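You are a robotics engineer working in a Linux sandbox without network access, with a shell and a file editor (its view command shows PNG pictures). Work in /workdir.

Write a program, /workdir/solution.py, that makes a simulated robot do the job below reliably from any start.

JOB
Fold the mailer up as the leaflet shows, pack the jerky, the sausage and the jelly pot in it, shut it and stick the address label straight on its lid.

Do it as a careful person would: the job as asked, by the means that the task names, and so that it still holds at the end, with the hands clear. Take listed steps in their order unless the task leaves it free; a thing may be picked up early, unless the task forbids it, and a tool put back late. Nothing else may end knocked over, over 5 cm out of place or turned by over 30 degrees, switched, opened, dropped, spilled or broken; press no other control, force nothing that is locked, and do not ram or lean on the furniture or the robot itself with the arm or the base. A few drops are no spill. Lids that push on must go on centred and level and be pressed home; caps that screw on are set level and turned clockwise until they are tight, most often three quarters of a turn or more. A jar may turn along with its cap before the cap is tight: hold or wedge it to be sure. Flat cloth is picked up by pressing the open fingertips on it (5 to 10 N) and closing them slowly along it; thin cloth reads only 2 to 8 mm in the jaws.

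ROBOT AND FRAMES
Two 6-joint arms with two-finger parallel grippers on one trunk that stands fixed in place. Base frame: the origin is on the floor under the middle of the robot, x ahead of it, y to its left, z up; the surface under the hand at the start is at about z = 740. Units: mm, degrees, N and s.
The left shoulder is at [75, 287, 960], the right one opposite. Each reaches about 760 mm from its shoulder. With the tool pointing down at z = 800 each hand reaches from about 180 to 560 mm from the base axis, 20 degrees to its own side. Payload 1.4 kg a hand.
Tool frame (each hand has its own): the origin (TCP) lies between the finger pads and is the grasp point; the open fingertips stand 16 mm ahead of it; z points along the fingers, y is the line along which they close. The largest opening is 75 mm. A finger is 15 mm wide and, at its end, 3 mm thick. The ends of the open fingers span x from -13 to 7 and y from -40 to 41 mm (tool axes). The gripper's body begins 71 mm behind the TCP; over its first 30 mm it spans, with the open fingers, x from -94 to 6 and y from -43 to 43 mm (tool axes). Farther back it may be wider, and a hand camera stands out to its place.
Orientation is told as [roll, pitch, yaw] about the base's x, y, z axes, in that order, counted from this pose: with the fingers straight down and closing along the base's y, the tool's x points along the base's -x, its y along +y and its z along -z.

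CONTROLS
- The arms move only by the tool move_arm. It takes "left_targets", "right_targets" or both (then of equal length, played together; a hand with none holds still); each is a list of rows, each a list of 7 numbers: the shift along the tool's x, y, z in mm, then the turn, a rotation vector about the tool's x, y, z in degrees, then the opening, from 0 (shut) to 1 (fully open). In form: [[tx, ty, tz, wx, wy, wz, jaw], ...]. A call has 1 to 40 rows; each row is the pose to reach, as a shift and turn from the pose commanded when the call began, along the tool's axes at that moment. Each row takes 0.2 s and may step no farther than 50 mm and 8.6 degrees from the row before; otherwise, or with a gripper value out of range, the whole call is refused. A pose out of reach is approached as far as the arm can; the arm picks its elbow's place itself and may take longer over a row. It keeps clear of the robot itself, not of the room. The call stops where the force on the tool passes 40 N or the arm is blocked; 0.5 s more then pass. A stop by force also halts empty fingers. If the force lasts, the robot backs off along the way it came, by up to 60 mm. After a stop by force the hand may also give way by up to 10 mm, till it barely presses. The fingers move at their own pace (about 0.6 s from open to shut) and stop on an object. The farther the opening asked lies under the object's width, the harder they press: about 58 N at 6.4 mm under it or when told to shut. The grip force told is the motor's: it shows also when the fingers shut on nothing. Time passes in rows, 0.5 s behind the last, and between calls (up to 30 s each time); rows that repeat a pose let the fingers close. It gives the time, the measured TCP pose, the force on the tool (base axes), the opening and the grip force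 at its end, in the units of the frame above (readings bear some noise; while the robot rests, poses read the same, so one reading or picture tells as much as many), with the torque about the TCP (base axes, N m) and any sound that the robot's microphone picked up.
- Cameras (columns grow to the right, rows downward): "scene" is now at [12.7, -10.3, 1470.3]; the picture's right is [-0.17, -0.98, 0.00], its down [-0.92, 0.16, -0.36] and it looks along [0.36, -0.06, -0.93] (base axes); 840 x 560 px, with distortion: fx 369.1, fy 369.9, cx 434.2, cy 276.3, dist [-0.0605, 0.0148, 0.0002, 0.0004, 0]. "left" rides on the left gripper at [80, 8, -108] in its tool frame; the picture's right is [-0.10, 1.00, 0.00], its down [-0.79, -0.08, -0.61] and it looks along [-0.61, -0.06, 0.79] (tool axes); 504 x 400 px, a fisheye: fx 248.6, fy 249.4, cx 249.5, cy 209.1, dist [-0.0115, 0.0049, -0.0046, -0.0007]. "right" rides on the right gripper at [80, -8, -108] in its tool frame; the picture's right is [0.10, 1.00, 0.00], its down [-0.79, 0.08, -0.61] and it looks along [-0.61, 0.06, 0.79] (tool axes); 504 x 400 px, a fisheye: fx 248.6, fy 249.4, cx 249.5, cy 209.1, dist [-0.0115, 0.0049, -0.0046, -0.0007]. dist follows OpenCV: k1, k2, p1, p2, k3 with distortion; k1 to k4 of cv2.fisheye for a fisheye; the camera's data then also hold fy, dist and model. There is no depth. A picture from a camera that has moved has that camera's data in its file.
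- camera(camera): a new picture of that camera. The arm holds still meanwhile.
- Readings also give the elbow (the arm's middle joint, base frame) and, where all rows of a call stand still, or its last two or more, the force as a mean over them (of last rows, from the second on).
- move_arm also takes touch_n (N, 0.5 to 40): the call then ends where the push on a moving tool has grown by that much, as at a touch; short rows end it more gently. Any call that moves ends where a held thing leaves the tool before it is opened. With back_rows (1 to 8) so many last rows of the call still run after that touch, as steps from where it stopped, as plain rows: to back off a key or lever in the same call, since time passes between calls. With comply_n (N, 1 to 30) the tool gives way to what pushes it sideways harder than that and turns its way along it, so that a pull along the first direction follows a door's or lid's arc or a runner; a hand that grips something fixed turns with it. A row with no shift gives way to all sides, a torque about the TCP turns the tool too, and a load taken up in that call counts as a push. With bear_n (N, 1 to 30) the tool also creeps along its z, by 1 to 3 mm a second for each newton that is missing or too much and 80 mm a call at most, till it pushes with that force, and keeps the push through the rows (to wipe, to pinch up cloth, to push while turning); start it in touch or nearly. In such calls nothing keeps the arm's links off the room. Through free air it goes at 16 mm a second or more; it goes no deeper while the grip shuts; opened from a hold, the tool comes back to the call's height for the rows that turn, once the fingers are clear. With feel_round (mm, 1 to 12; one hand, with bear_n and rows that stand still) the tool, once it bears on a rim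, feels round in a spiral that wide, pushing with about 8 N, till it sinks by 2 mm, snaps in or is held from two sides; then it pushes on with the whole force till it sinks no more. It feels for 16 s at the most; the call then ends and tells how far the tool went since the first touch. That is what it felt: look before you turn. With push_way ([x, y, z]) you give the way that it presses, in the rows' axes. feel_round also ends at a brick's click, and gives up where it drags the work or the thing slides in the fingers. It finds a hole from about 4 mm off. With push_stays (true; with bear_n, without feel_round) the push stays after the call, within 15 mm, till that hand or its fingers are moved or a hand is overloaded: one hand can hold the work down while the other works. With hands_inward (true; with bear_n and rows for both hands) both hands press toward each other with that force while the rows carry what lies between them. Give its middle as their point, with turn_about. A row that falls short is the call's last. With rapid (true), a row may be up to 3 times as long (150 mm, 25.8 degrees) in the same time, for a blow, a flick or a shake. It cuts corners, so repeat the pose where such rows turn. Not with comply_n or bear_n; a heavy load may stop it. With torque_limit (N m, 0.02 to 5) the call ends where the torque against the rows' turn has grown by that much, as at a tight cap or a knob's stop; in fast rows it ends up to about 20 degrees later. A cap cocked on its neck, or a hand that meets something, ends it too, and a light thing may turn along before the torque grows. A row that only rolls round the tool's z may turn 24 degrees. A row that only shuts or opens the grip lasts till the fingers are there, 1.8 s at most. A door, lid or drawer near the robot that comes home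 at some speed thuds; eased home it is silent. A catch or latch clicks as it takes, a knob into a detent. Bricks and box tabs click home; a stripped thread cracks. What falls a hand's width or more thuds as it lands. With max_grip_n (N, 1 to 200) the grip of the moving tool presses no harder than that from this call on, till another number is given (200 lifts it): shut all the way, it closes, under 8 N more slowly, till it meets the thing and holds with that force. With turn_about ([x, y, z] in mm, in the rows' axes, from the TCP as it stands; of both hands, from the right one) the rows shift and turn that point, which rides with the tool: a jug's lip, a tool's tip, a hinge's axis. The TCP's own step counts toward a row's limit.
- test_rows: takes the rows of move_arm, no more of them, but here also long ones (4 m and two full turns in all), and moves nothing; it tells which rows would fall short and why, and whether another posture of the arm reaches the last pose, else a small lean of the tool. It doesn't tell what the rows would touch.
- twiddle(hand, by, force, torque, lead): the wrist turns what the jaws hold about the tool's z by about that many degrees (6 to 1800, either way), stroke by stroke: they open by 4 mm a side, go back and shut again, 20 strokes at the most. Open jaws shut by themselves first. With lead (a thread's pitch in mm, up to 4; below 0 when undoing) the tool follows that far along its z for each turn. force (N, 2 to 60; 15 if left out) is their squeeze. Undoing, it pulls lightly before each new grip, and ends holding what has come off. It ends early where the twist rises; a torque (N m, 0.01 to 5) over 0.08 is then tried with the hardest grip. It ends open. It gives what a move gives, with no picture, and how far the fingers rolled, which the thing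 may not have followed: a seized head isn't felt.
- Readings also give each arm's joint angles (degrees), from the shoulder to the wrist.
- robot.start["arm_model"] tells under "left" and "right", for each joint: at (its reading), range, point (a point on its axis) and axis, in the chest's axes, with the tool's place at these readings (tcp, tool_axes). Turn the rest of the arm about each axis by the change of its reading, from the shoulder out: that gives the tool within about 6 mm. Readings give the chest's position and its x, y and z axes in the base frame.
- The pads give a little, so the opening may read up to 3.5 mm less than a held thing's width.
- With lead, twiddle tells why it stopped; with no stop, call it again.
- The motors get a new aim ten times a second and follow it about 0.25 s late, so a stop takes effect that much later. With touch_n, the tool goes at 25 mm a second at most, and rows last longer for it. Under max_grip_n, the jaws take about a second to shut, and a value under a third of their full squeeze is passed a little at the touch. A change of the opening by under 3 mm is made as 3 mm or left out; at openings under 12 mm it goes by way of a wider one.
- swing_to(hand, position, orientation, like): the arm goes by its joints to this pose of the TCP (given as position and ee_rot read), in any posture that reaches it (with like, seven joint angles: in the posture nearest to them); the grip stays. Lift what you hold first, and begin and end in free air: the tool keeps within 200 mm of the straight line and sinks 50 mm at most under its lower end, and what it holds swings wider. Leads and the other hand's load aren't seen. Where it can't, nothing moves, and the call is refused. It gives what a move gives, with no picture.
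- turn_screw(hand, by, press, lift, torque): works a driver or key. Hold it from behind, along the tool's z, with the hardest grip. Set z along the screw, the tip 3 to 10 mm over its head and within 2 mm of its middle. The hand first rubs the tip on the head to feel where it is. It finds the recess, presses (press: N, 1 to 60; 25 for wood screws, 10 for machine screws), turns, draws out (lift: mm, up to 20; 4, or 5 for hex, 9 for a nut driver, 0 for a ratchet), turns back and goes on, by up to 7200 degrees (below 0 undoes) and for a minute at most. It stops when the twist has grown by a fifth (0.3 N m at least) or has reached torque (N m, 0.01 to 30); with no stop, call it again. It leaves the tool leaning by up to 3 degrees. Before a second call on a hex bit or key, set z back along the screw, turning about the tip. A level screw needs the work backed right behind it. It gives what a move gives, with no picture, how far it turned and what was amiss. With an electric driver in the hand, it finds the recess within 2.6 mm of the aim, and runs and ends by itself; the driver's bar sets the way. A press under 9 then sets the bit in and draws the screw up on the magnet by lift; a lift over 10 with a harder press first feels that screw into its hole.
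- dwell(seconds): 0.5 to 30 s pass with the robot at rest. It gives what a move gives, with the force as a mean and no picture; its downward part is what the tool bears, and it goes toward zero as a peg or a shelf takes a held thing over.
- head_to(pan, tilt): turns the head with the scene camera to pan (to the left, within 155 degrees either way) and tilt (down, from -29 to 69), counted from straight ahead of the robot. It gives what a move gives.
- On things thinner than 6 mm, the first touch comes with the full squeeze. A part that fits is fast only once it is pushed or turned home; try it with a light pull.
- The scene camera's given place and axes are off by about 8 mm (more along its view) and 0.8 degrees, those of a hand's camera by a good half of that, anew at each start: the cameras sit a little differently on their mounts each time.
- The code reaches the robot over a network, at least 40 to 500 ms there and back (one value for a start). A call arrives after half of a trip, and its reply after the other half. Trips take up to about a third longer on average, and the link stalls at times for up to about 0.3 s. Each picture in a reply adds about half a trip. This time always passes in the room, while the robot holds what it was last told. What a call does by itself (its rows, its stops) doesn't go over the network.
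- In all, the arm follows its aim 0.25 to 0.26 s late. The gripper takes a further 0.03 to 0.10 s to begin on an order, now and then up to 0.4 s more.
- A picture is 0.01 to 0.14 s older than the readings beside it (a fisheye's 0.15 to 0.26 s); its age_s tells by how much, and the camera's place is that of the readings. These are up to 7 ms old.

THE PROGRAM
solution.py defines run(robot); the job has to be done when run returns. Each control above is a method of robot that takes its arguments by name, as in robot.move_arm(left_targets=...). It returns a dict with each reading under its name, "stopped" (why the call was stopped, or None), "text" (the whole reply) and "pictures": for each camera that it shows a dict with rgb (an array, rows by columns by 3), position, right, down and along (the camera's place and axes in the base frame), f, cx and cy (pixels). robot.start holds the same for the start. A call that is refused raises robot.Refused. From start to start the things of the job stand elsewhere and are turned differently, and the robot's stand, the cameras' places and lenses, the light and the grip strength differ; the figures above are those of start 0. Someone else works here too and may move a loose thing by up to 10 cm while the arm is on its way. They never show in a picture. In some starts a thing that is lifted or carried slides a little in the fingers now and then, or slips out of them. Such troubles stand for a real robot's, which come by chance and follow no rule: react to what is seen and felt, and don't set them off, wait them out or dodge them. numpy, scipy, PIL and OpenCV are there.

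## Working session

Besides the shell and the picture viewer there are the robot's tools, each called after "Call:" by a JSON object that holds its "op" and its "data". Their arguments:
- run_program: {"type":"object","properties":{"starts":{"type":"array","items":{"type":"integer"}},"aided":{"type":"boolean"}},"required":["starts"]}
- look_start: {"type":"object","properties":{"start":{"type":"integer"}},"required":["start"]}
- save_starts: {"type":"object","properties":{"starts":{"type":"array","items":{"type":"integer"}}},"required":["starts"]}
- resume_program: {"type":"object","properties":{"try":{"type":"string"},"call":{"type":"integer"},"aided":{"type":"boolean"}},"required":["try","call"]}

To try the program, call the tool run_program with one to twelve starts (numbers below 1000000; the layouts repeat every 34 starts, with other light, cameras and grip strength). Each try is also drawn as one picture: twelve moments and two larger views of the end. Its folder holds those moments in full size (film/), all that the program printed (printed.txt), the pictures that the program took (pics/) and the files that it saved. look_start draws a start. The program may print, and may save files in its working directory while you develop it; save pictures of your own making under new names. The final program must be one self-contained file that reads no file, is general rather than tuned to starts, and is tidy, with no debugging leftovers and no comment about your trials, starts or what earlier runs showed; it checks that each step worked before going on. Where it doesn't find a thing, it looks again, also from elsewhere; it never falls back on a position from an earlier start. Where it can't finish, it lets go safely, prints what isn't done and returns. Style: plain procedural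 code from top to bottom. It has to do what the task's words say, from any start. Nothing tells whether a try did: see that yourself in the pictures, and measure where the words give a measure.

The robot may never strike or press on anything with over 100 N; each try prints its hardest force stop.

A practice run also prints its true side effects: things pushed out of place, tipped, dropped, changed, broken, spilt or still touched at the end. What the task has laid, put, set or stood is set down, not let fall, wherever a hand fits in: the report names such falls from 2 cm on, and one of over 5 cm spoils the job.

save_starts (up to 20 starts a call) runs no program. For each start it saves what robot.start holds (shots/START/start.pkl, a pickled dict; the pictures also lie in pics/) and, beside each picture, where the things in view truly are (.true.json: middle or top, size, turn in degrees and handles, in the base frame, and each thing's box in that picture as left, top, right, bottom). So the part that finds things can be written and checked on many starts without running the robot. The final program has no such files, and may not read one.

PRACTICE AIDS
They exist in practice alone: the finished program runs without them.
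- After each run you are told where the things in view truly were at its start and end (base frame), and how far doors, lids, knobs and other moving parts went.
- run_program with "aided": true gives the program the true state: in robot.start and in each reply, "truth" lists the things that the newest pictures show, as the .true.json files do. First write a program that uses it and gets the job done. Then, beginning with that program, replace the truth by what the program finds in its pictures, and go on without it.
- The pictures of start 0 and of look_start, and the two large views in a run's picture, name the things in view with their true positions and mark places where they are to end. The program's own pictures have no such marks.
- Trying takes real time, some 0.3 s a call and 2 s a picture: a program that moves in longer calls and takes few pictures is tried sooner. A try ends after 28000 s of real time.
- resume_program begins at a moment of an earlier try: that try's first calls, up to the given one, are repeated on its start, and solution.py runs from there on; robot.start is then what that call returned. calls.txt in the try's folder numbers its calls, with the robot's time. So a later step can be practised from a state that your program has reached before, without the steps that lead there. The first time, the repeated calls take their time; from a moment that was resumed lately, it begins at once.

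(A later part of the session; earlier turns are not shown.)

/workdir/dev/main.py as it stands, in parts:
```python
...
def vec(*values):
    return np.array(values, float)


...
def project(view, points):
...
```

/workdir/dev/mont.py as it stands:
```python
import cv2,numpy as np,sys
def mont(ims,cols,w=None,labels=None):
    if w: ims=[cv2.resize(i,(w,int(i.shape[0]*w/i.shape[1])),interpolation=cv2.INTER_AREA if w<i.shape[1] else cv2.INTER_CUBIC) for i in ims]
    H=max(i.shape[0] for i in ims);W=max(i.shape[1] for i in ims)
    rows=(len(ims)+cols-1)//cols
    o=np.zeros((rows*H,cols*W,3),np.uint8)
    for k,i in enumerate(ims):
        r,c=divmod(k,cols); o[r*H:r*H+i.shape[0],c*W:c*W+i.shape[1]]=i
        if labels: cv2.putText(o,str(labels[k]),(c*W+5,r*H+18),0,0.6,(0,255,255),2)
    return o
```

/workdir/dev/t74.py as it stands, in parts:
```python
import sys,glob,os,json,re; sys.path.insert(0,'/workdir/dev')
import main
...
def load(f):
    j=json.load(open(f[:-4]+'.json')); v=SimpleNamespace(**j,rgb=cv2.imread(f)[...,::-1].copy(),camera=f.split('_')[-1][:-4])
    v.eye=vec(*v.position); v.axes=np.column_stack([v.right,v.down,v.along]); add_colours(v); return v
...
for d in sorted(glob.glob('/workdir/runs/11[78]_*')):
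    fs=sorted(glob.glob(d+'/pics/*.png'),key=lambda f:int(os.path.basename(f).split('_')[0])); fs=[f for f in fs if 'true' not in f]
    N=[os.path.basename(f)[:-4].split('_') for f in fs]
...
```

```bash
cd /workdir; cmp solution.py dev/final_v3.py && cmp solution.py runs/123_start138/solution.py && echo same; ls runs/123_start138/film; cat dev/t47.py | head -30; cat src/5_pack.py
cat > dev/t75.py <<'E'
import sys,glob,os,json; sys.path.insert(0,'/workdir/dev')
import cv2,numpy as np
from mont import *
from main import *
A,B,names=[],[],[]
def crop(f,c,h):
    j=json.load(open(f[:-4]+'.json')); v=SimpleNamespace(**j); v.eye=vec(*v.position); v.axes=np.column_stack([v.right,v.down,v.along]); v.camera='scene'
    im=cv2.imread(f); v.rgb=im; return im,v
for d in sorted(glob.glob('/workdir/runs/123_*')):
    fs=sorted([f for f in glob.glob(d+'/pics/*.png') if 'true' not in f],key=lambda f:int(os.path.basename(f).split('_')[0]))
    print(d[-8:],' '.join(os.path.basename(f)[:-4].replace('scene','s').replace('left','l').replace('right','r').replace('_','') for f in fs[-36:]))
E
python dev/t75.py
```

```text
same
00_0s.png
01_70s.png
02_166s.png
03_268s.png
04_471s.png
05_603s.png
06_828s.png
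07_1042s.png
08_1213s.png
09_1380s.png
10_1436s.png
11_1516s.png
from clr import *
import pickle,glob,re
for run in sorted(glob.glob('/workdir/runs/%s_*'%sys.argv[1])):
    log=open(run+'/log.txt').read()
    if 'held (' not in log: continue
    F=sorted(glob.glob(run+'/look*.pkl')); o=run[-8:]
    for f in F[-4:]:
        d=pickle.load(open(f,'rb')); T=d['truth']; b=d['after']
        l,r=vec(*T['mailer left wall top']['centre']),vec(*T['mailer right wall top']['centre']); c=(l+r)/2; yaw=np.degrees(np.arctan2(*(r-l)[1::-1]))
        o+=f" | {b['x']-c[0]:5.1f},{b['y']-c[1]:5.1f},{wrap(b['yaw']-yaw):4.1f}"
    a=T['address label']; p=(vec(*a['centre'])-c)@rot(Z,yaw)
    print(o,'label',p[:2],round(wrap(a['yaw']-yaw),1))
# ---------------------------------------------------------------- packing

# The fingertips' place in the mailer, and how much more the hand leans to its front to keep off the lid.
# Let go from less than 18 degrees, the sausage settles on its flat foot again instead of rolling on.
PACKING = {'sausage': ((-8, 38, 15), 12), 'jerky': ((0, -10, 11), 0), 'jelly pot': ((0, -10, 38), 0)}


def put_in(name, R):
    """Set the food in the left hand down in the mailer; tells whether it was still held then."""
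    place, leaning = box_point(*PACKING[name][0]), rot(box_way(1, 0, 0), PACKING[name][1])
    closing = R[:, 1] @ rot(Z, S.box['yaw'])
    R = rot(Z, 90 - np.degrees(np.arctan2(closing[1], closing[0]))) @ R
    upward, before = np.cross(box_way(1, 0, 0), leaning @ R[:, 1]), box_way(0, -9, 0)

    def at(lift, off=0):
        return tip(place + off + lift * upward, leaning @ R)

    way_in = [tip(box_point(-190, -60, 130), R), tip(box_point(0, -50, 130), R), at(80, before + 20 * Z)]
    travel('left', way_in[0])
    if not holds(name):
        return False
    move('left', *way_in[1:], at(45, before))
    off = .7 * (place + before + 45 * upward - where('left')) * (1, 1, 0)
    move('left', at(12, off + before), step=10)
    move('left', at(3, off), at(0, off), step=6)
    held = holds(name)
    jaws('left', THINGS[name].size[1] + 9)
    move('left', at(55), step=15)
    move('left', *way_in[::-1])
    return held


def lies_in_mailer(name, held):
    """A food that was held until it was set down may be hidden by the walls; any other one has to be seen."""
    found = find_thing(look('left')[0], name, (450, 150), 450)
    if found and found.score > .5 and found.place[0] < S.table.back:
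        S.things[name] = found
    elif held:
        return True
    else:
        locate(name)
    x, y, _ = in_box(S.things[name].place)
    return abs(x) < 92 and abs(y) < 60


def pack(name):
    if not S.packed:
        carry_to('rest', 25)
    for _ in range(6):
        choice = pick(name, lambda: grasps(name)[:1])
        if not choice:
            set_aside(name, room_from([rectangle(box_point(0, 0, 0), S.box['yaw'], 440, 500)]))
            continue
        held = put_in(name, choice[0])
        jaws('left', OPEN)
        park('left')
        if lies_in_mailer(name, held):
            S.packed.append(name)
            return
    raise Failure(f'the {name} could not be packed')


start138 538s 540l 577s 579l 597s 599l 601r 604l 620s 622l 625l 640s 642l 645l 660s 662l 679s 681l 683r 695s 697l 699r 709s 711l 713r 745s 747l 749r 754s 756l 757s 761r 765s 796s 798l 800r
start142 605l 623s 625l 627r 630l 642s 644l 647l 662s 664l 667l 682s 684l 687l 702s 704l 722s 724l 726r 738s 740l 742r 752s 754l 756r 787s 789l 791r 796s 798l 799s 803r 807s 837s 839l 841r
start144 595l 613s 615l 617r 620l 635s 637l 640l 655s 657l 660l 675s 677l 694s 696l 698r 714s 716l 718r 728s 730l 732r 764s 766l 768r 773s 775l 776s 778r 780s 782r 786r 790s 821s 823l 825r
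start145 526l 560s 562l 580s 582l 584r 587l 602s 604l 613l 616l 633s 635l 638l 653s 655l 672s 674l 676r 692s 694l 696r 706s 708l 710r 743s 745l 747r 752s 754l 755s 759r 763s 794s 796l 798r
start146 553s 555l 587s 589l 607s 609l 611r 614l 629s 631l 634l 649s 651l 654l 669s 671l 688s 690l 692r 704s 706l 708r 718s 720l 722r 754s 756l 758r 763s 765l 766s 770r 774s 805s 807l 809r
start147 533s 535l 569s 571l 589s 591l 593r 596l 611s 613l 616l 631s 633l 636l 651s 653l 670s 672l 674r 686s 688l 690r 700s 702l 704r 736s 738l 740r 745s 747l 748s 752r 756s 787s 789l 791r
start153 536s 538l 574s 576l 594s 596l 598r 601l 616s 618l 621l 636s 638l 641l 656s 658l 675s 677l 679r 691s 693l 695r 705s 707l 709r 741s 743l 745r 750s 752l 753s 757r 761s 792s 794l 796r
start154 584s 586l 604s 606l 608r 611l 626s 628l 631l 646s 648l 651l 666s 668l 685s 687l 689r 705s 707l 709r 722s 724l 726r 757s 759l 761r 766s 768l 769s 771r 773s 777r 781s 812s 814l 816r
start156 571s 573l 608s 610l 628s 630l 632r 635l 650s 652l 655l 670s 672l 675l 690s 692l 709s 711l 713r 725s 727l 729r 739s 741l 743r 774s 776l 778r 783s 785l 786s 790r 794s 825s 827l 829r
start158 604s 606l 640s 642l 660s 662l 664r 667l 682s 684l 687l 702s 704l 707l 722s 724l 741s 743l 745r 757s 759l 761r 771s 773l 775r 807s 809l 811r 816s 818l 819s 823r 827s 857s 859l 861r
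start160 535s 537l 569s 571l 595s 597l 599r 602l 617s 619l 622l 637s 639l 642l 657s 659l 676s 678l 680r 692s 694l 696r 706s 708l 710r 743s 745l 747r 752s 754l 755s 759r 763s 794s 796l 798r
start167 602s 604l 644s 646l 664s 666l 668r 671l 686s 688l 691l 706s 708l 711l 726s 728l 745s 747l 749r 761s 763l 765r 778s 780l 782r 812s 814l 816r 821s 823l 824s 828r 832s 862s 864l 866r
```

View /workdir/runs/123_start167/film.png

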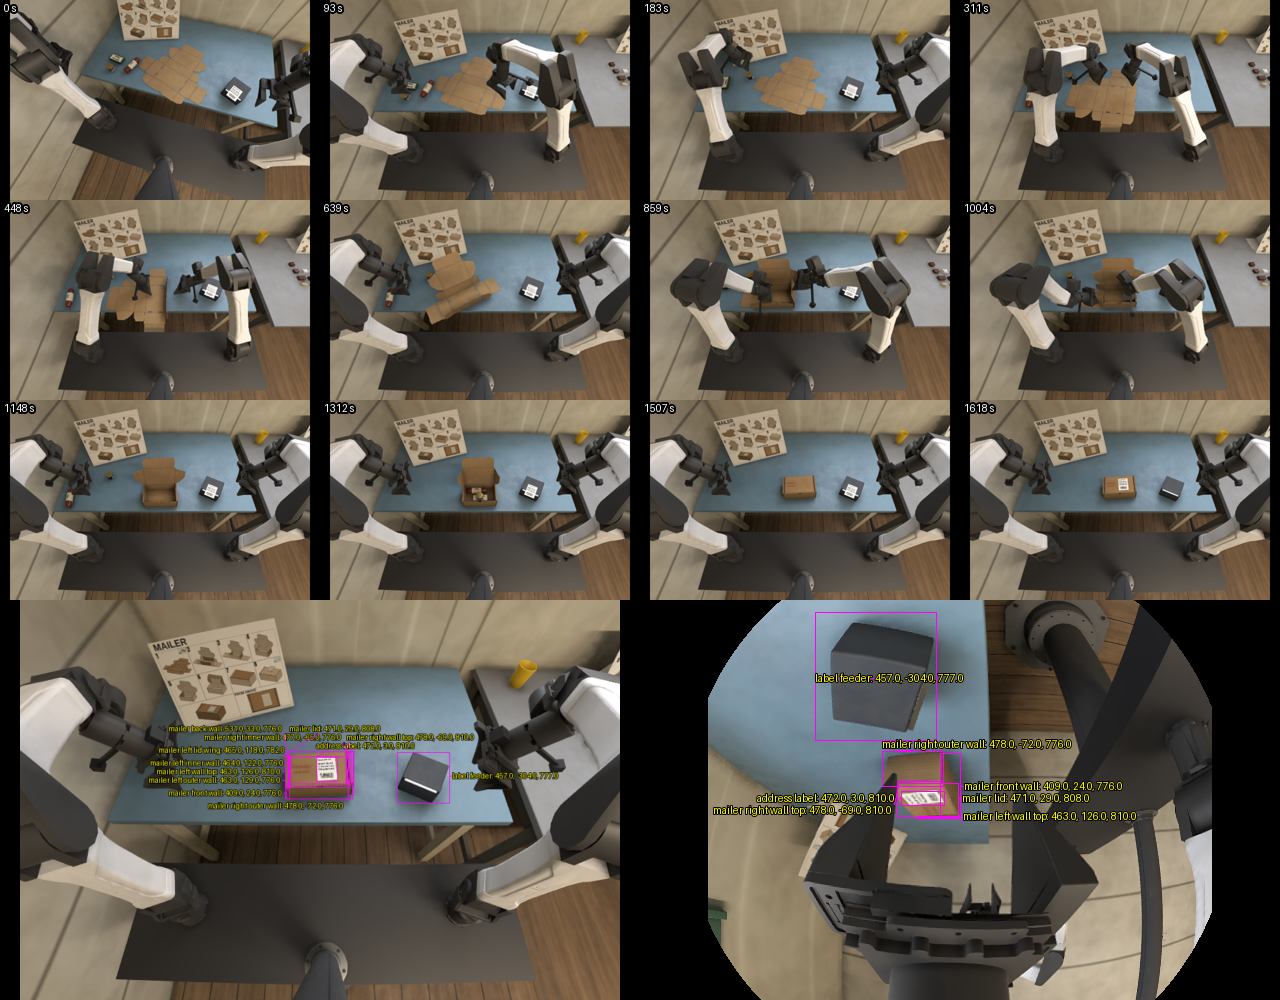

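```bash
cd /workdir; cat > dev/t75.py <<'E'
import sys,glob,os,json; sys.path.insert(0,'/workdir/dev')
import cv2,numpy as np
from mont import mont
from main import project,vec,SimpleNamespace
# start: (picture after packing, true right wall top, true left wall top, label middle, label turn)
T={138:(660,(477,-131),(468,64),(474,-58),-87),142:(702,(469,-123),(461,72),(467,-51),-88),144:(675,(479,-127),(469,69),(473,-53),-87),
145:(653,(484,-49),(476,146),(485,22),-88),146:(669,(481,-46),(471,149),(477,30),-86),147:(651,(469,-126),(459,69),(464,-54),-87),
153:(656,(480,-91),(472,105),(479,-17),-87),154:(666,(471,-136),(462,59),(468,-63),-87),156:(690,(473,-116),(463,79),(468,-43),-87),
158:(722,(471,-121),(463,74),(462,-47),-88),160:(657,(475,-117),(467,78),(471,-43),-87),167:(726,(478,-69),(463,126),(472,3),-85)}
def crop(f,c,h):
    j=json.load(open(f[:-4]+'.json')); v=SimpleNamespace(**j,camera='scene'); v.eye=vec(*v.position); v.axes=np.column_stack([v.right,v.down,v.along])
    im=v.rgb=cv2.imread(f); u,w=project(v,vec(*c)).astype(int); im=im[w-int(h*.8):w+int(h*.8),u-h:u+h]
    g=np.log(.45)/np.log(np.clip(np.median(im)/255,.1,.8)); return (255*(im/255.)**min(1,g)).astype(np.uint8)
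A,B=[],[]
for s,(n,r,l,p,t) in T.items():
    d=f'/workdir/runs/123_start{s}'; r,l=vec(*r),vec(*l); c=(r+l)/2; yaw=np.degrees(np.arctan2(*(r-l)[::-1])); x=(r-l)/np.linalg.norm(r-l); o=vec(*p)-c
    print(s,'label skew %.1f'%(t-yaw),'place %.0f %.0f'%(o@x,o@vec(-x[1],x[0])))
    A.append(crop(f'{d}/pics/{n}_scene.png',(390,c[1],770),75))
    last=sorted(glob.glob(d+'/pics/*_scene.png'),key=lambda f:int(os.path.basename(f).split('_')[0]))[-1]; B.append(crop(last,(*c,790),65))
cv2.imwrite('/workdir/dev/a.png',mont(A,4,360,[str(s) for s in T])); cv2.imwrite('/workdir/dev/b.png',mont(B,4,360,[str(s) for s in T]))
E
python dev/t75.py; cat runs/123_*/printed.txt | sort | uniq -c; grep -n "open(\|pickle\|truth\|import " solution.py
```

```text
138 label skew 0.4 place 25 0
142 label skew -0.3 place 26 1
144 label skew 0.1 place 24 -2
145 label skew -0.3 place 27 4
146 label skew 1.1 place 22 -0
147 label skew 0.1 place 25 -1
153 label skew 0.7 place 24 2
154 label skew 0.4 place 25 0
156 label skew 0.1 place 24 -1
158 label skew -0.3 place 23 -6
160 label skew 0.7 place 23 -1
167 label skew 0.6 place 26 -0
     12 The mailer is folded, packed, shut and labelled.
8:import re
9:from contextlib import suppress
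10:from itertools import product
11:from types import SimpleNamespace
13:import cv2
14:import numpy as np
15:from scipy.ndimage import map_coordinates
16:from scipy.optimize import least_squares
17:from scipy.spatial.transform import Rotation
```

View /workdir/dev/a.png

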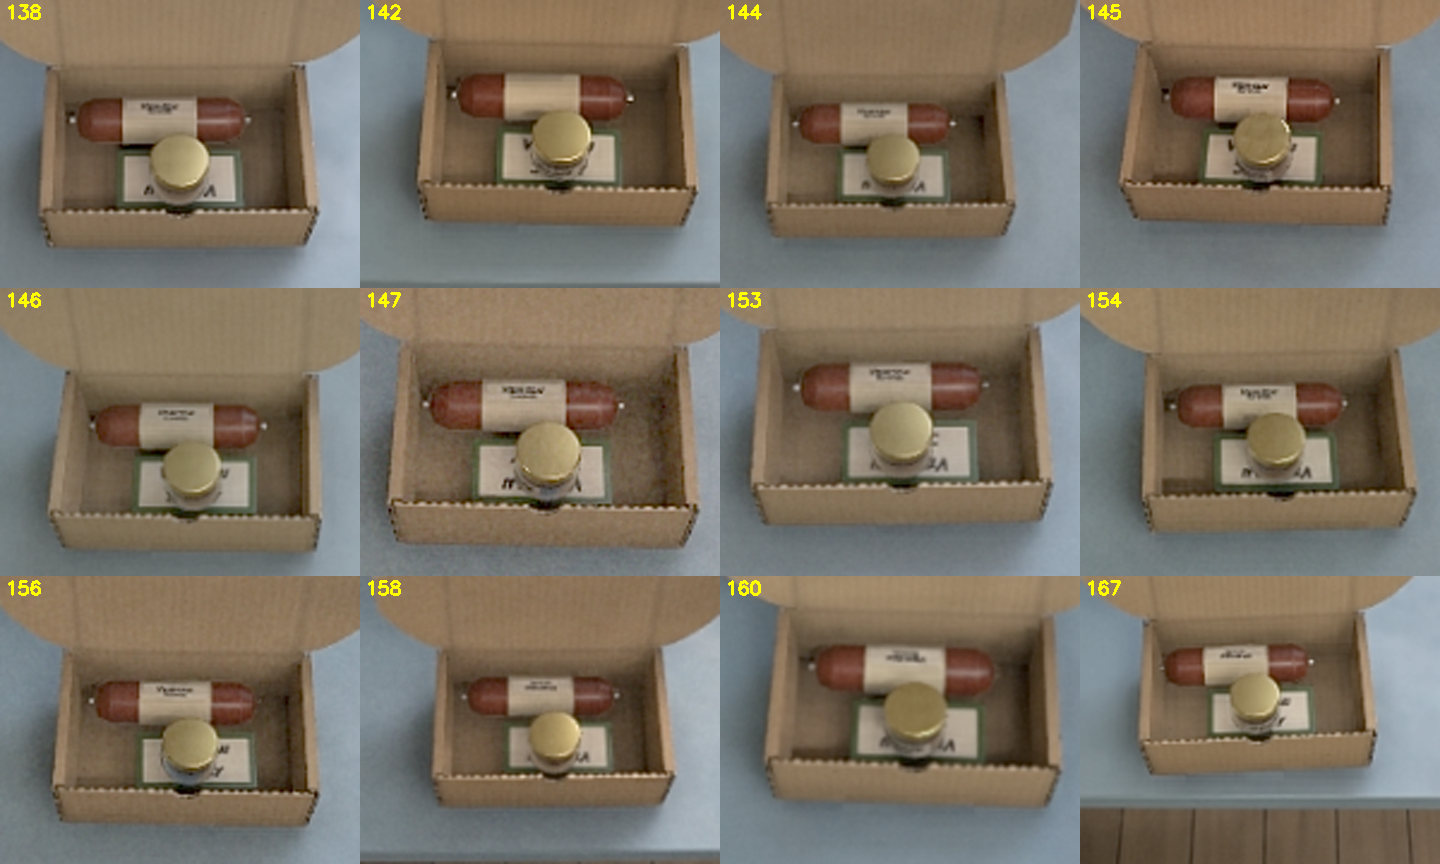

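View /workdir/dev/b.png

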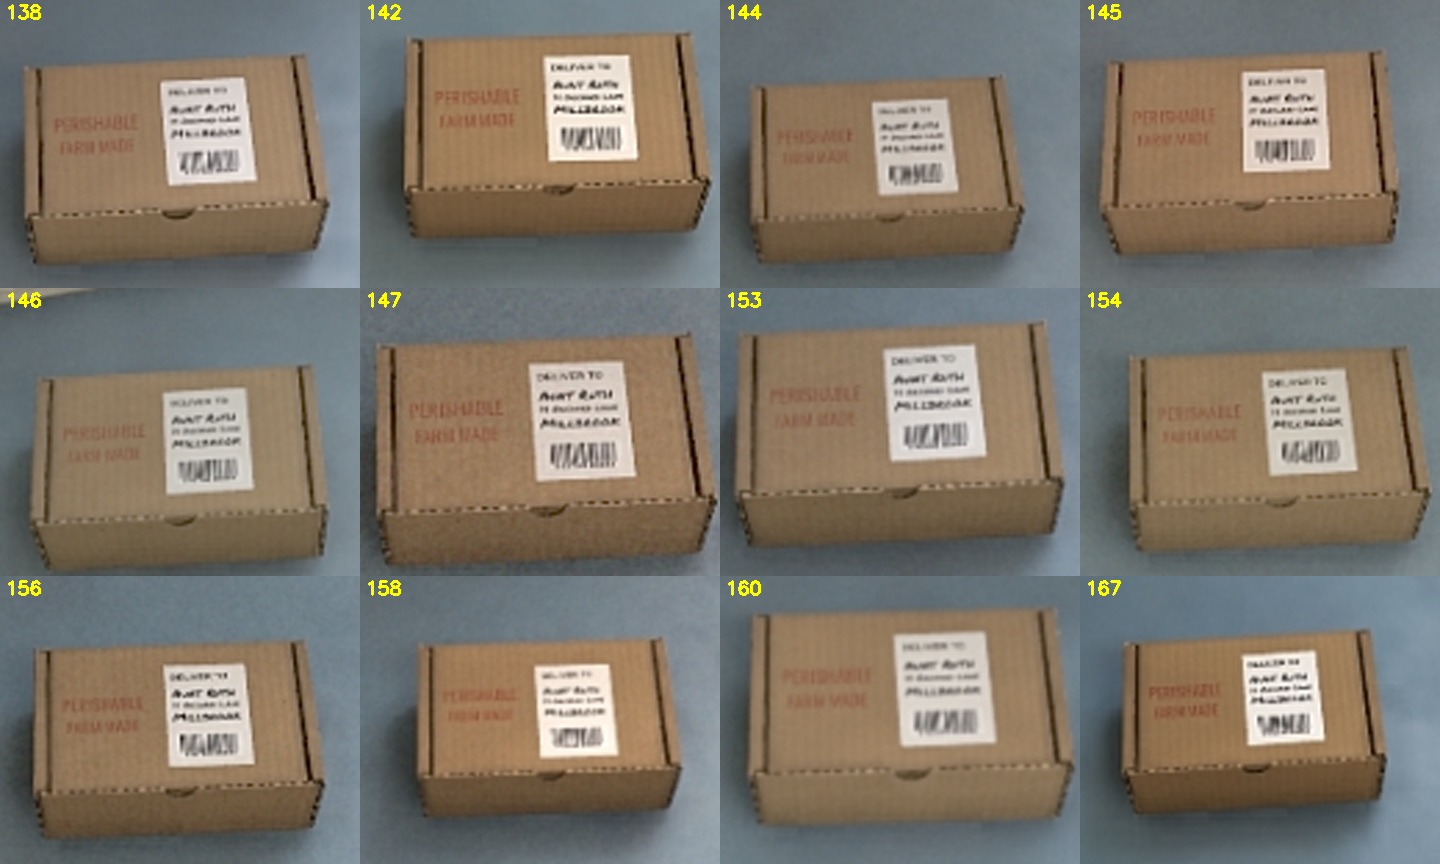

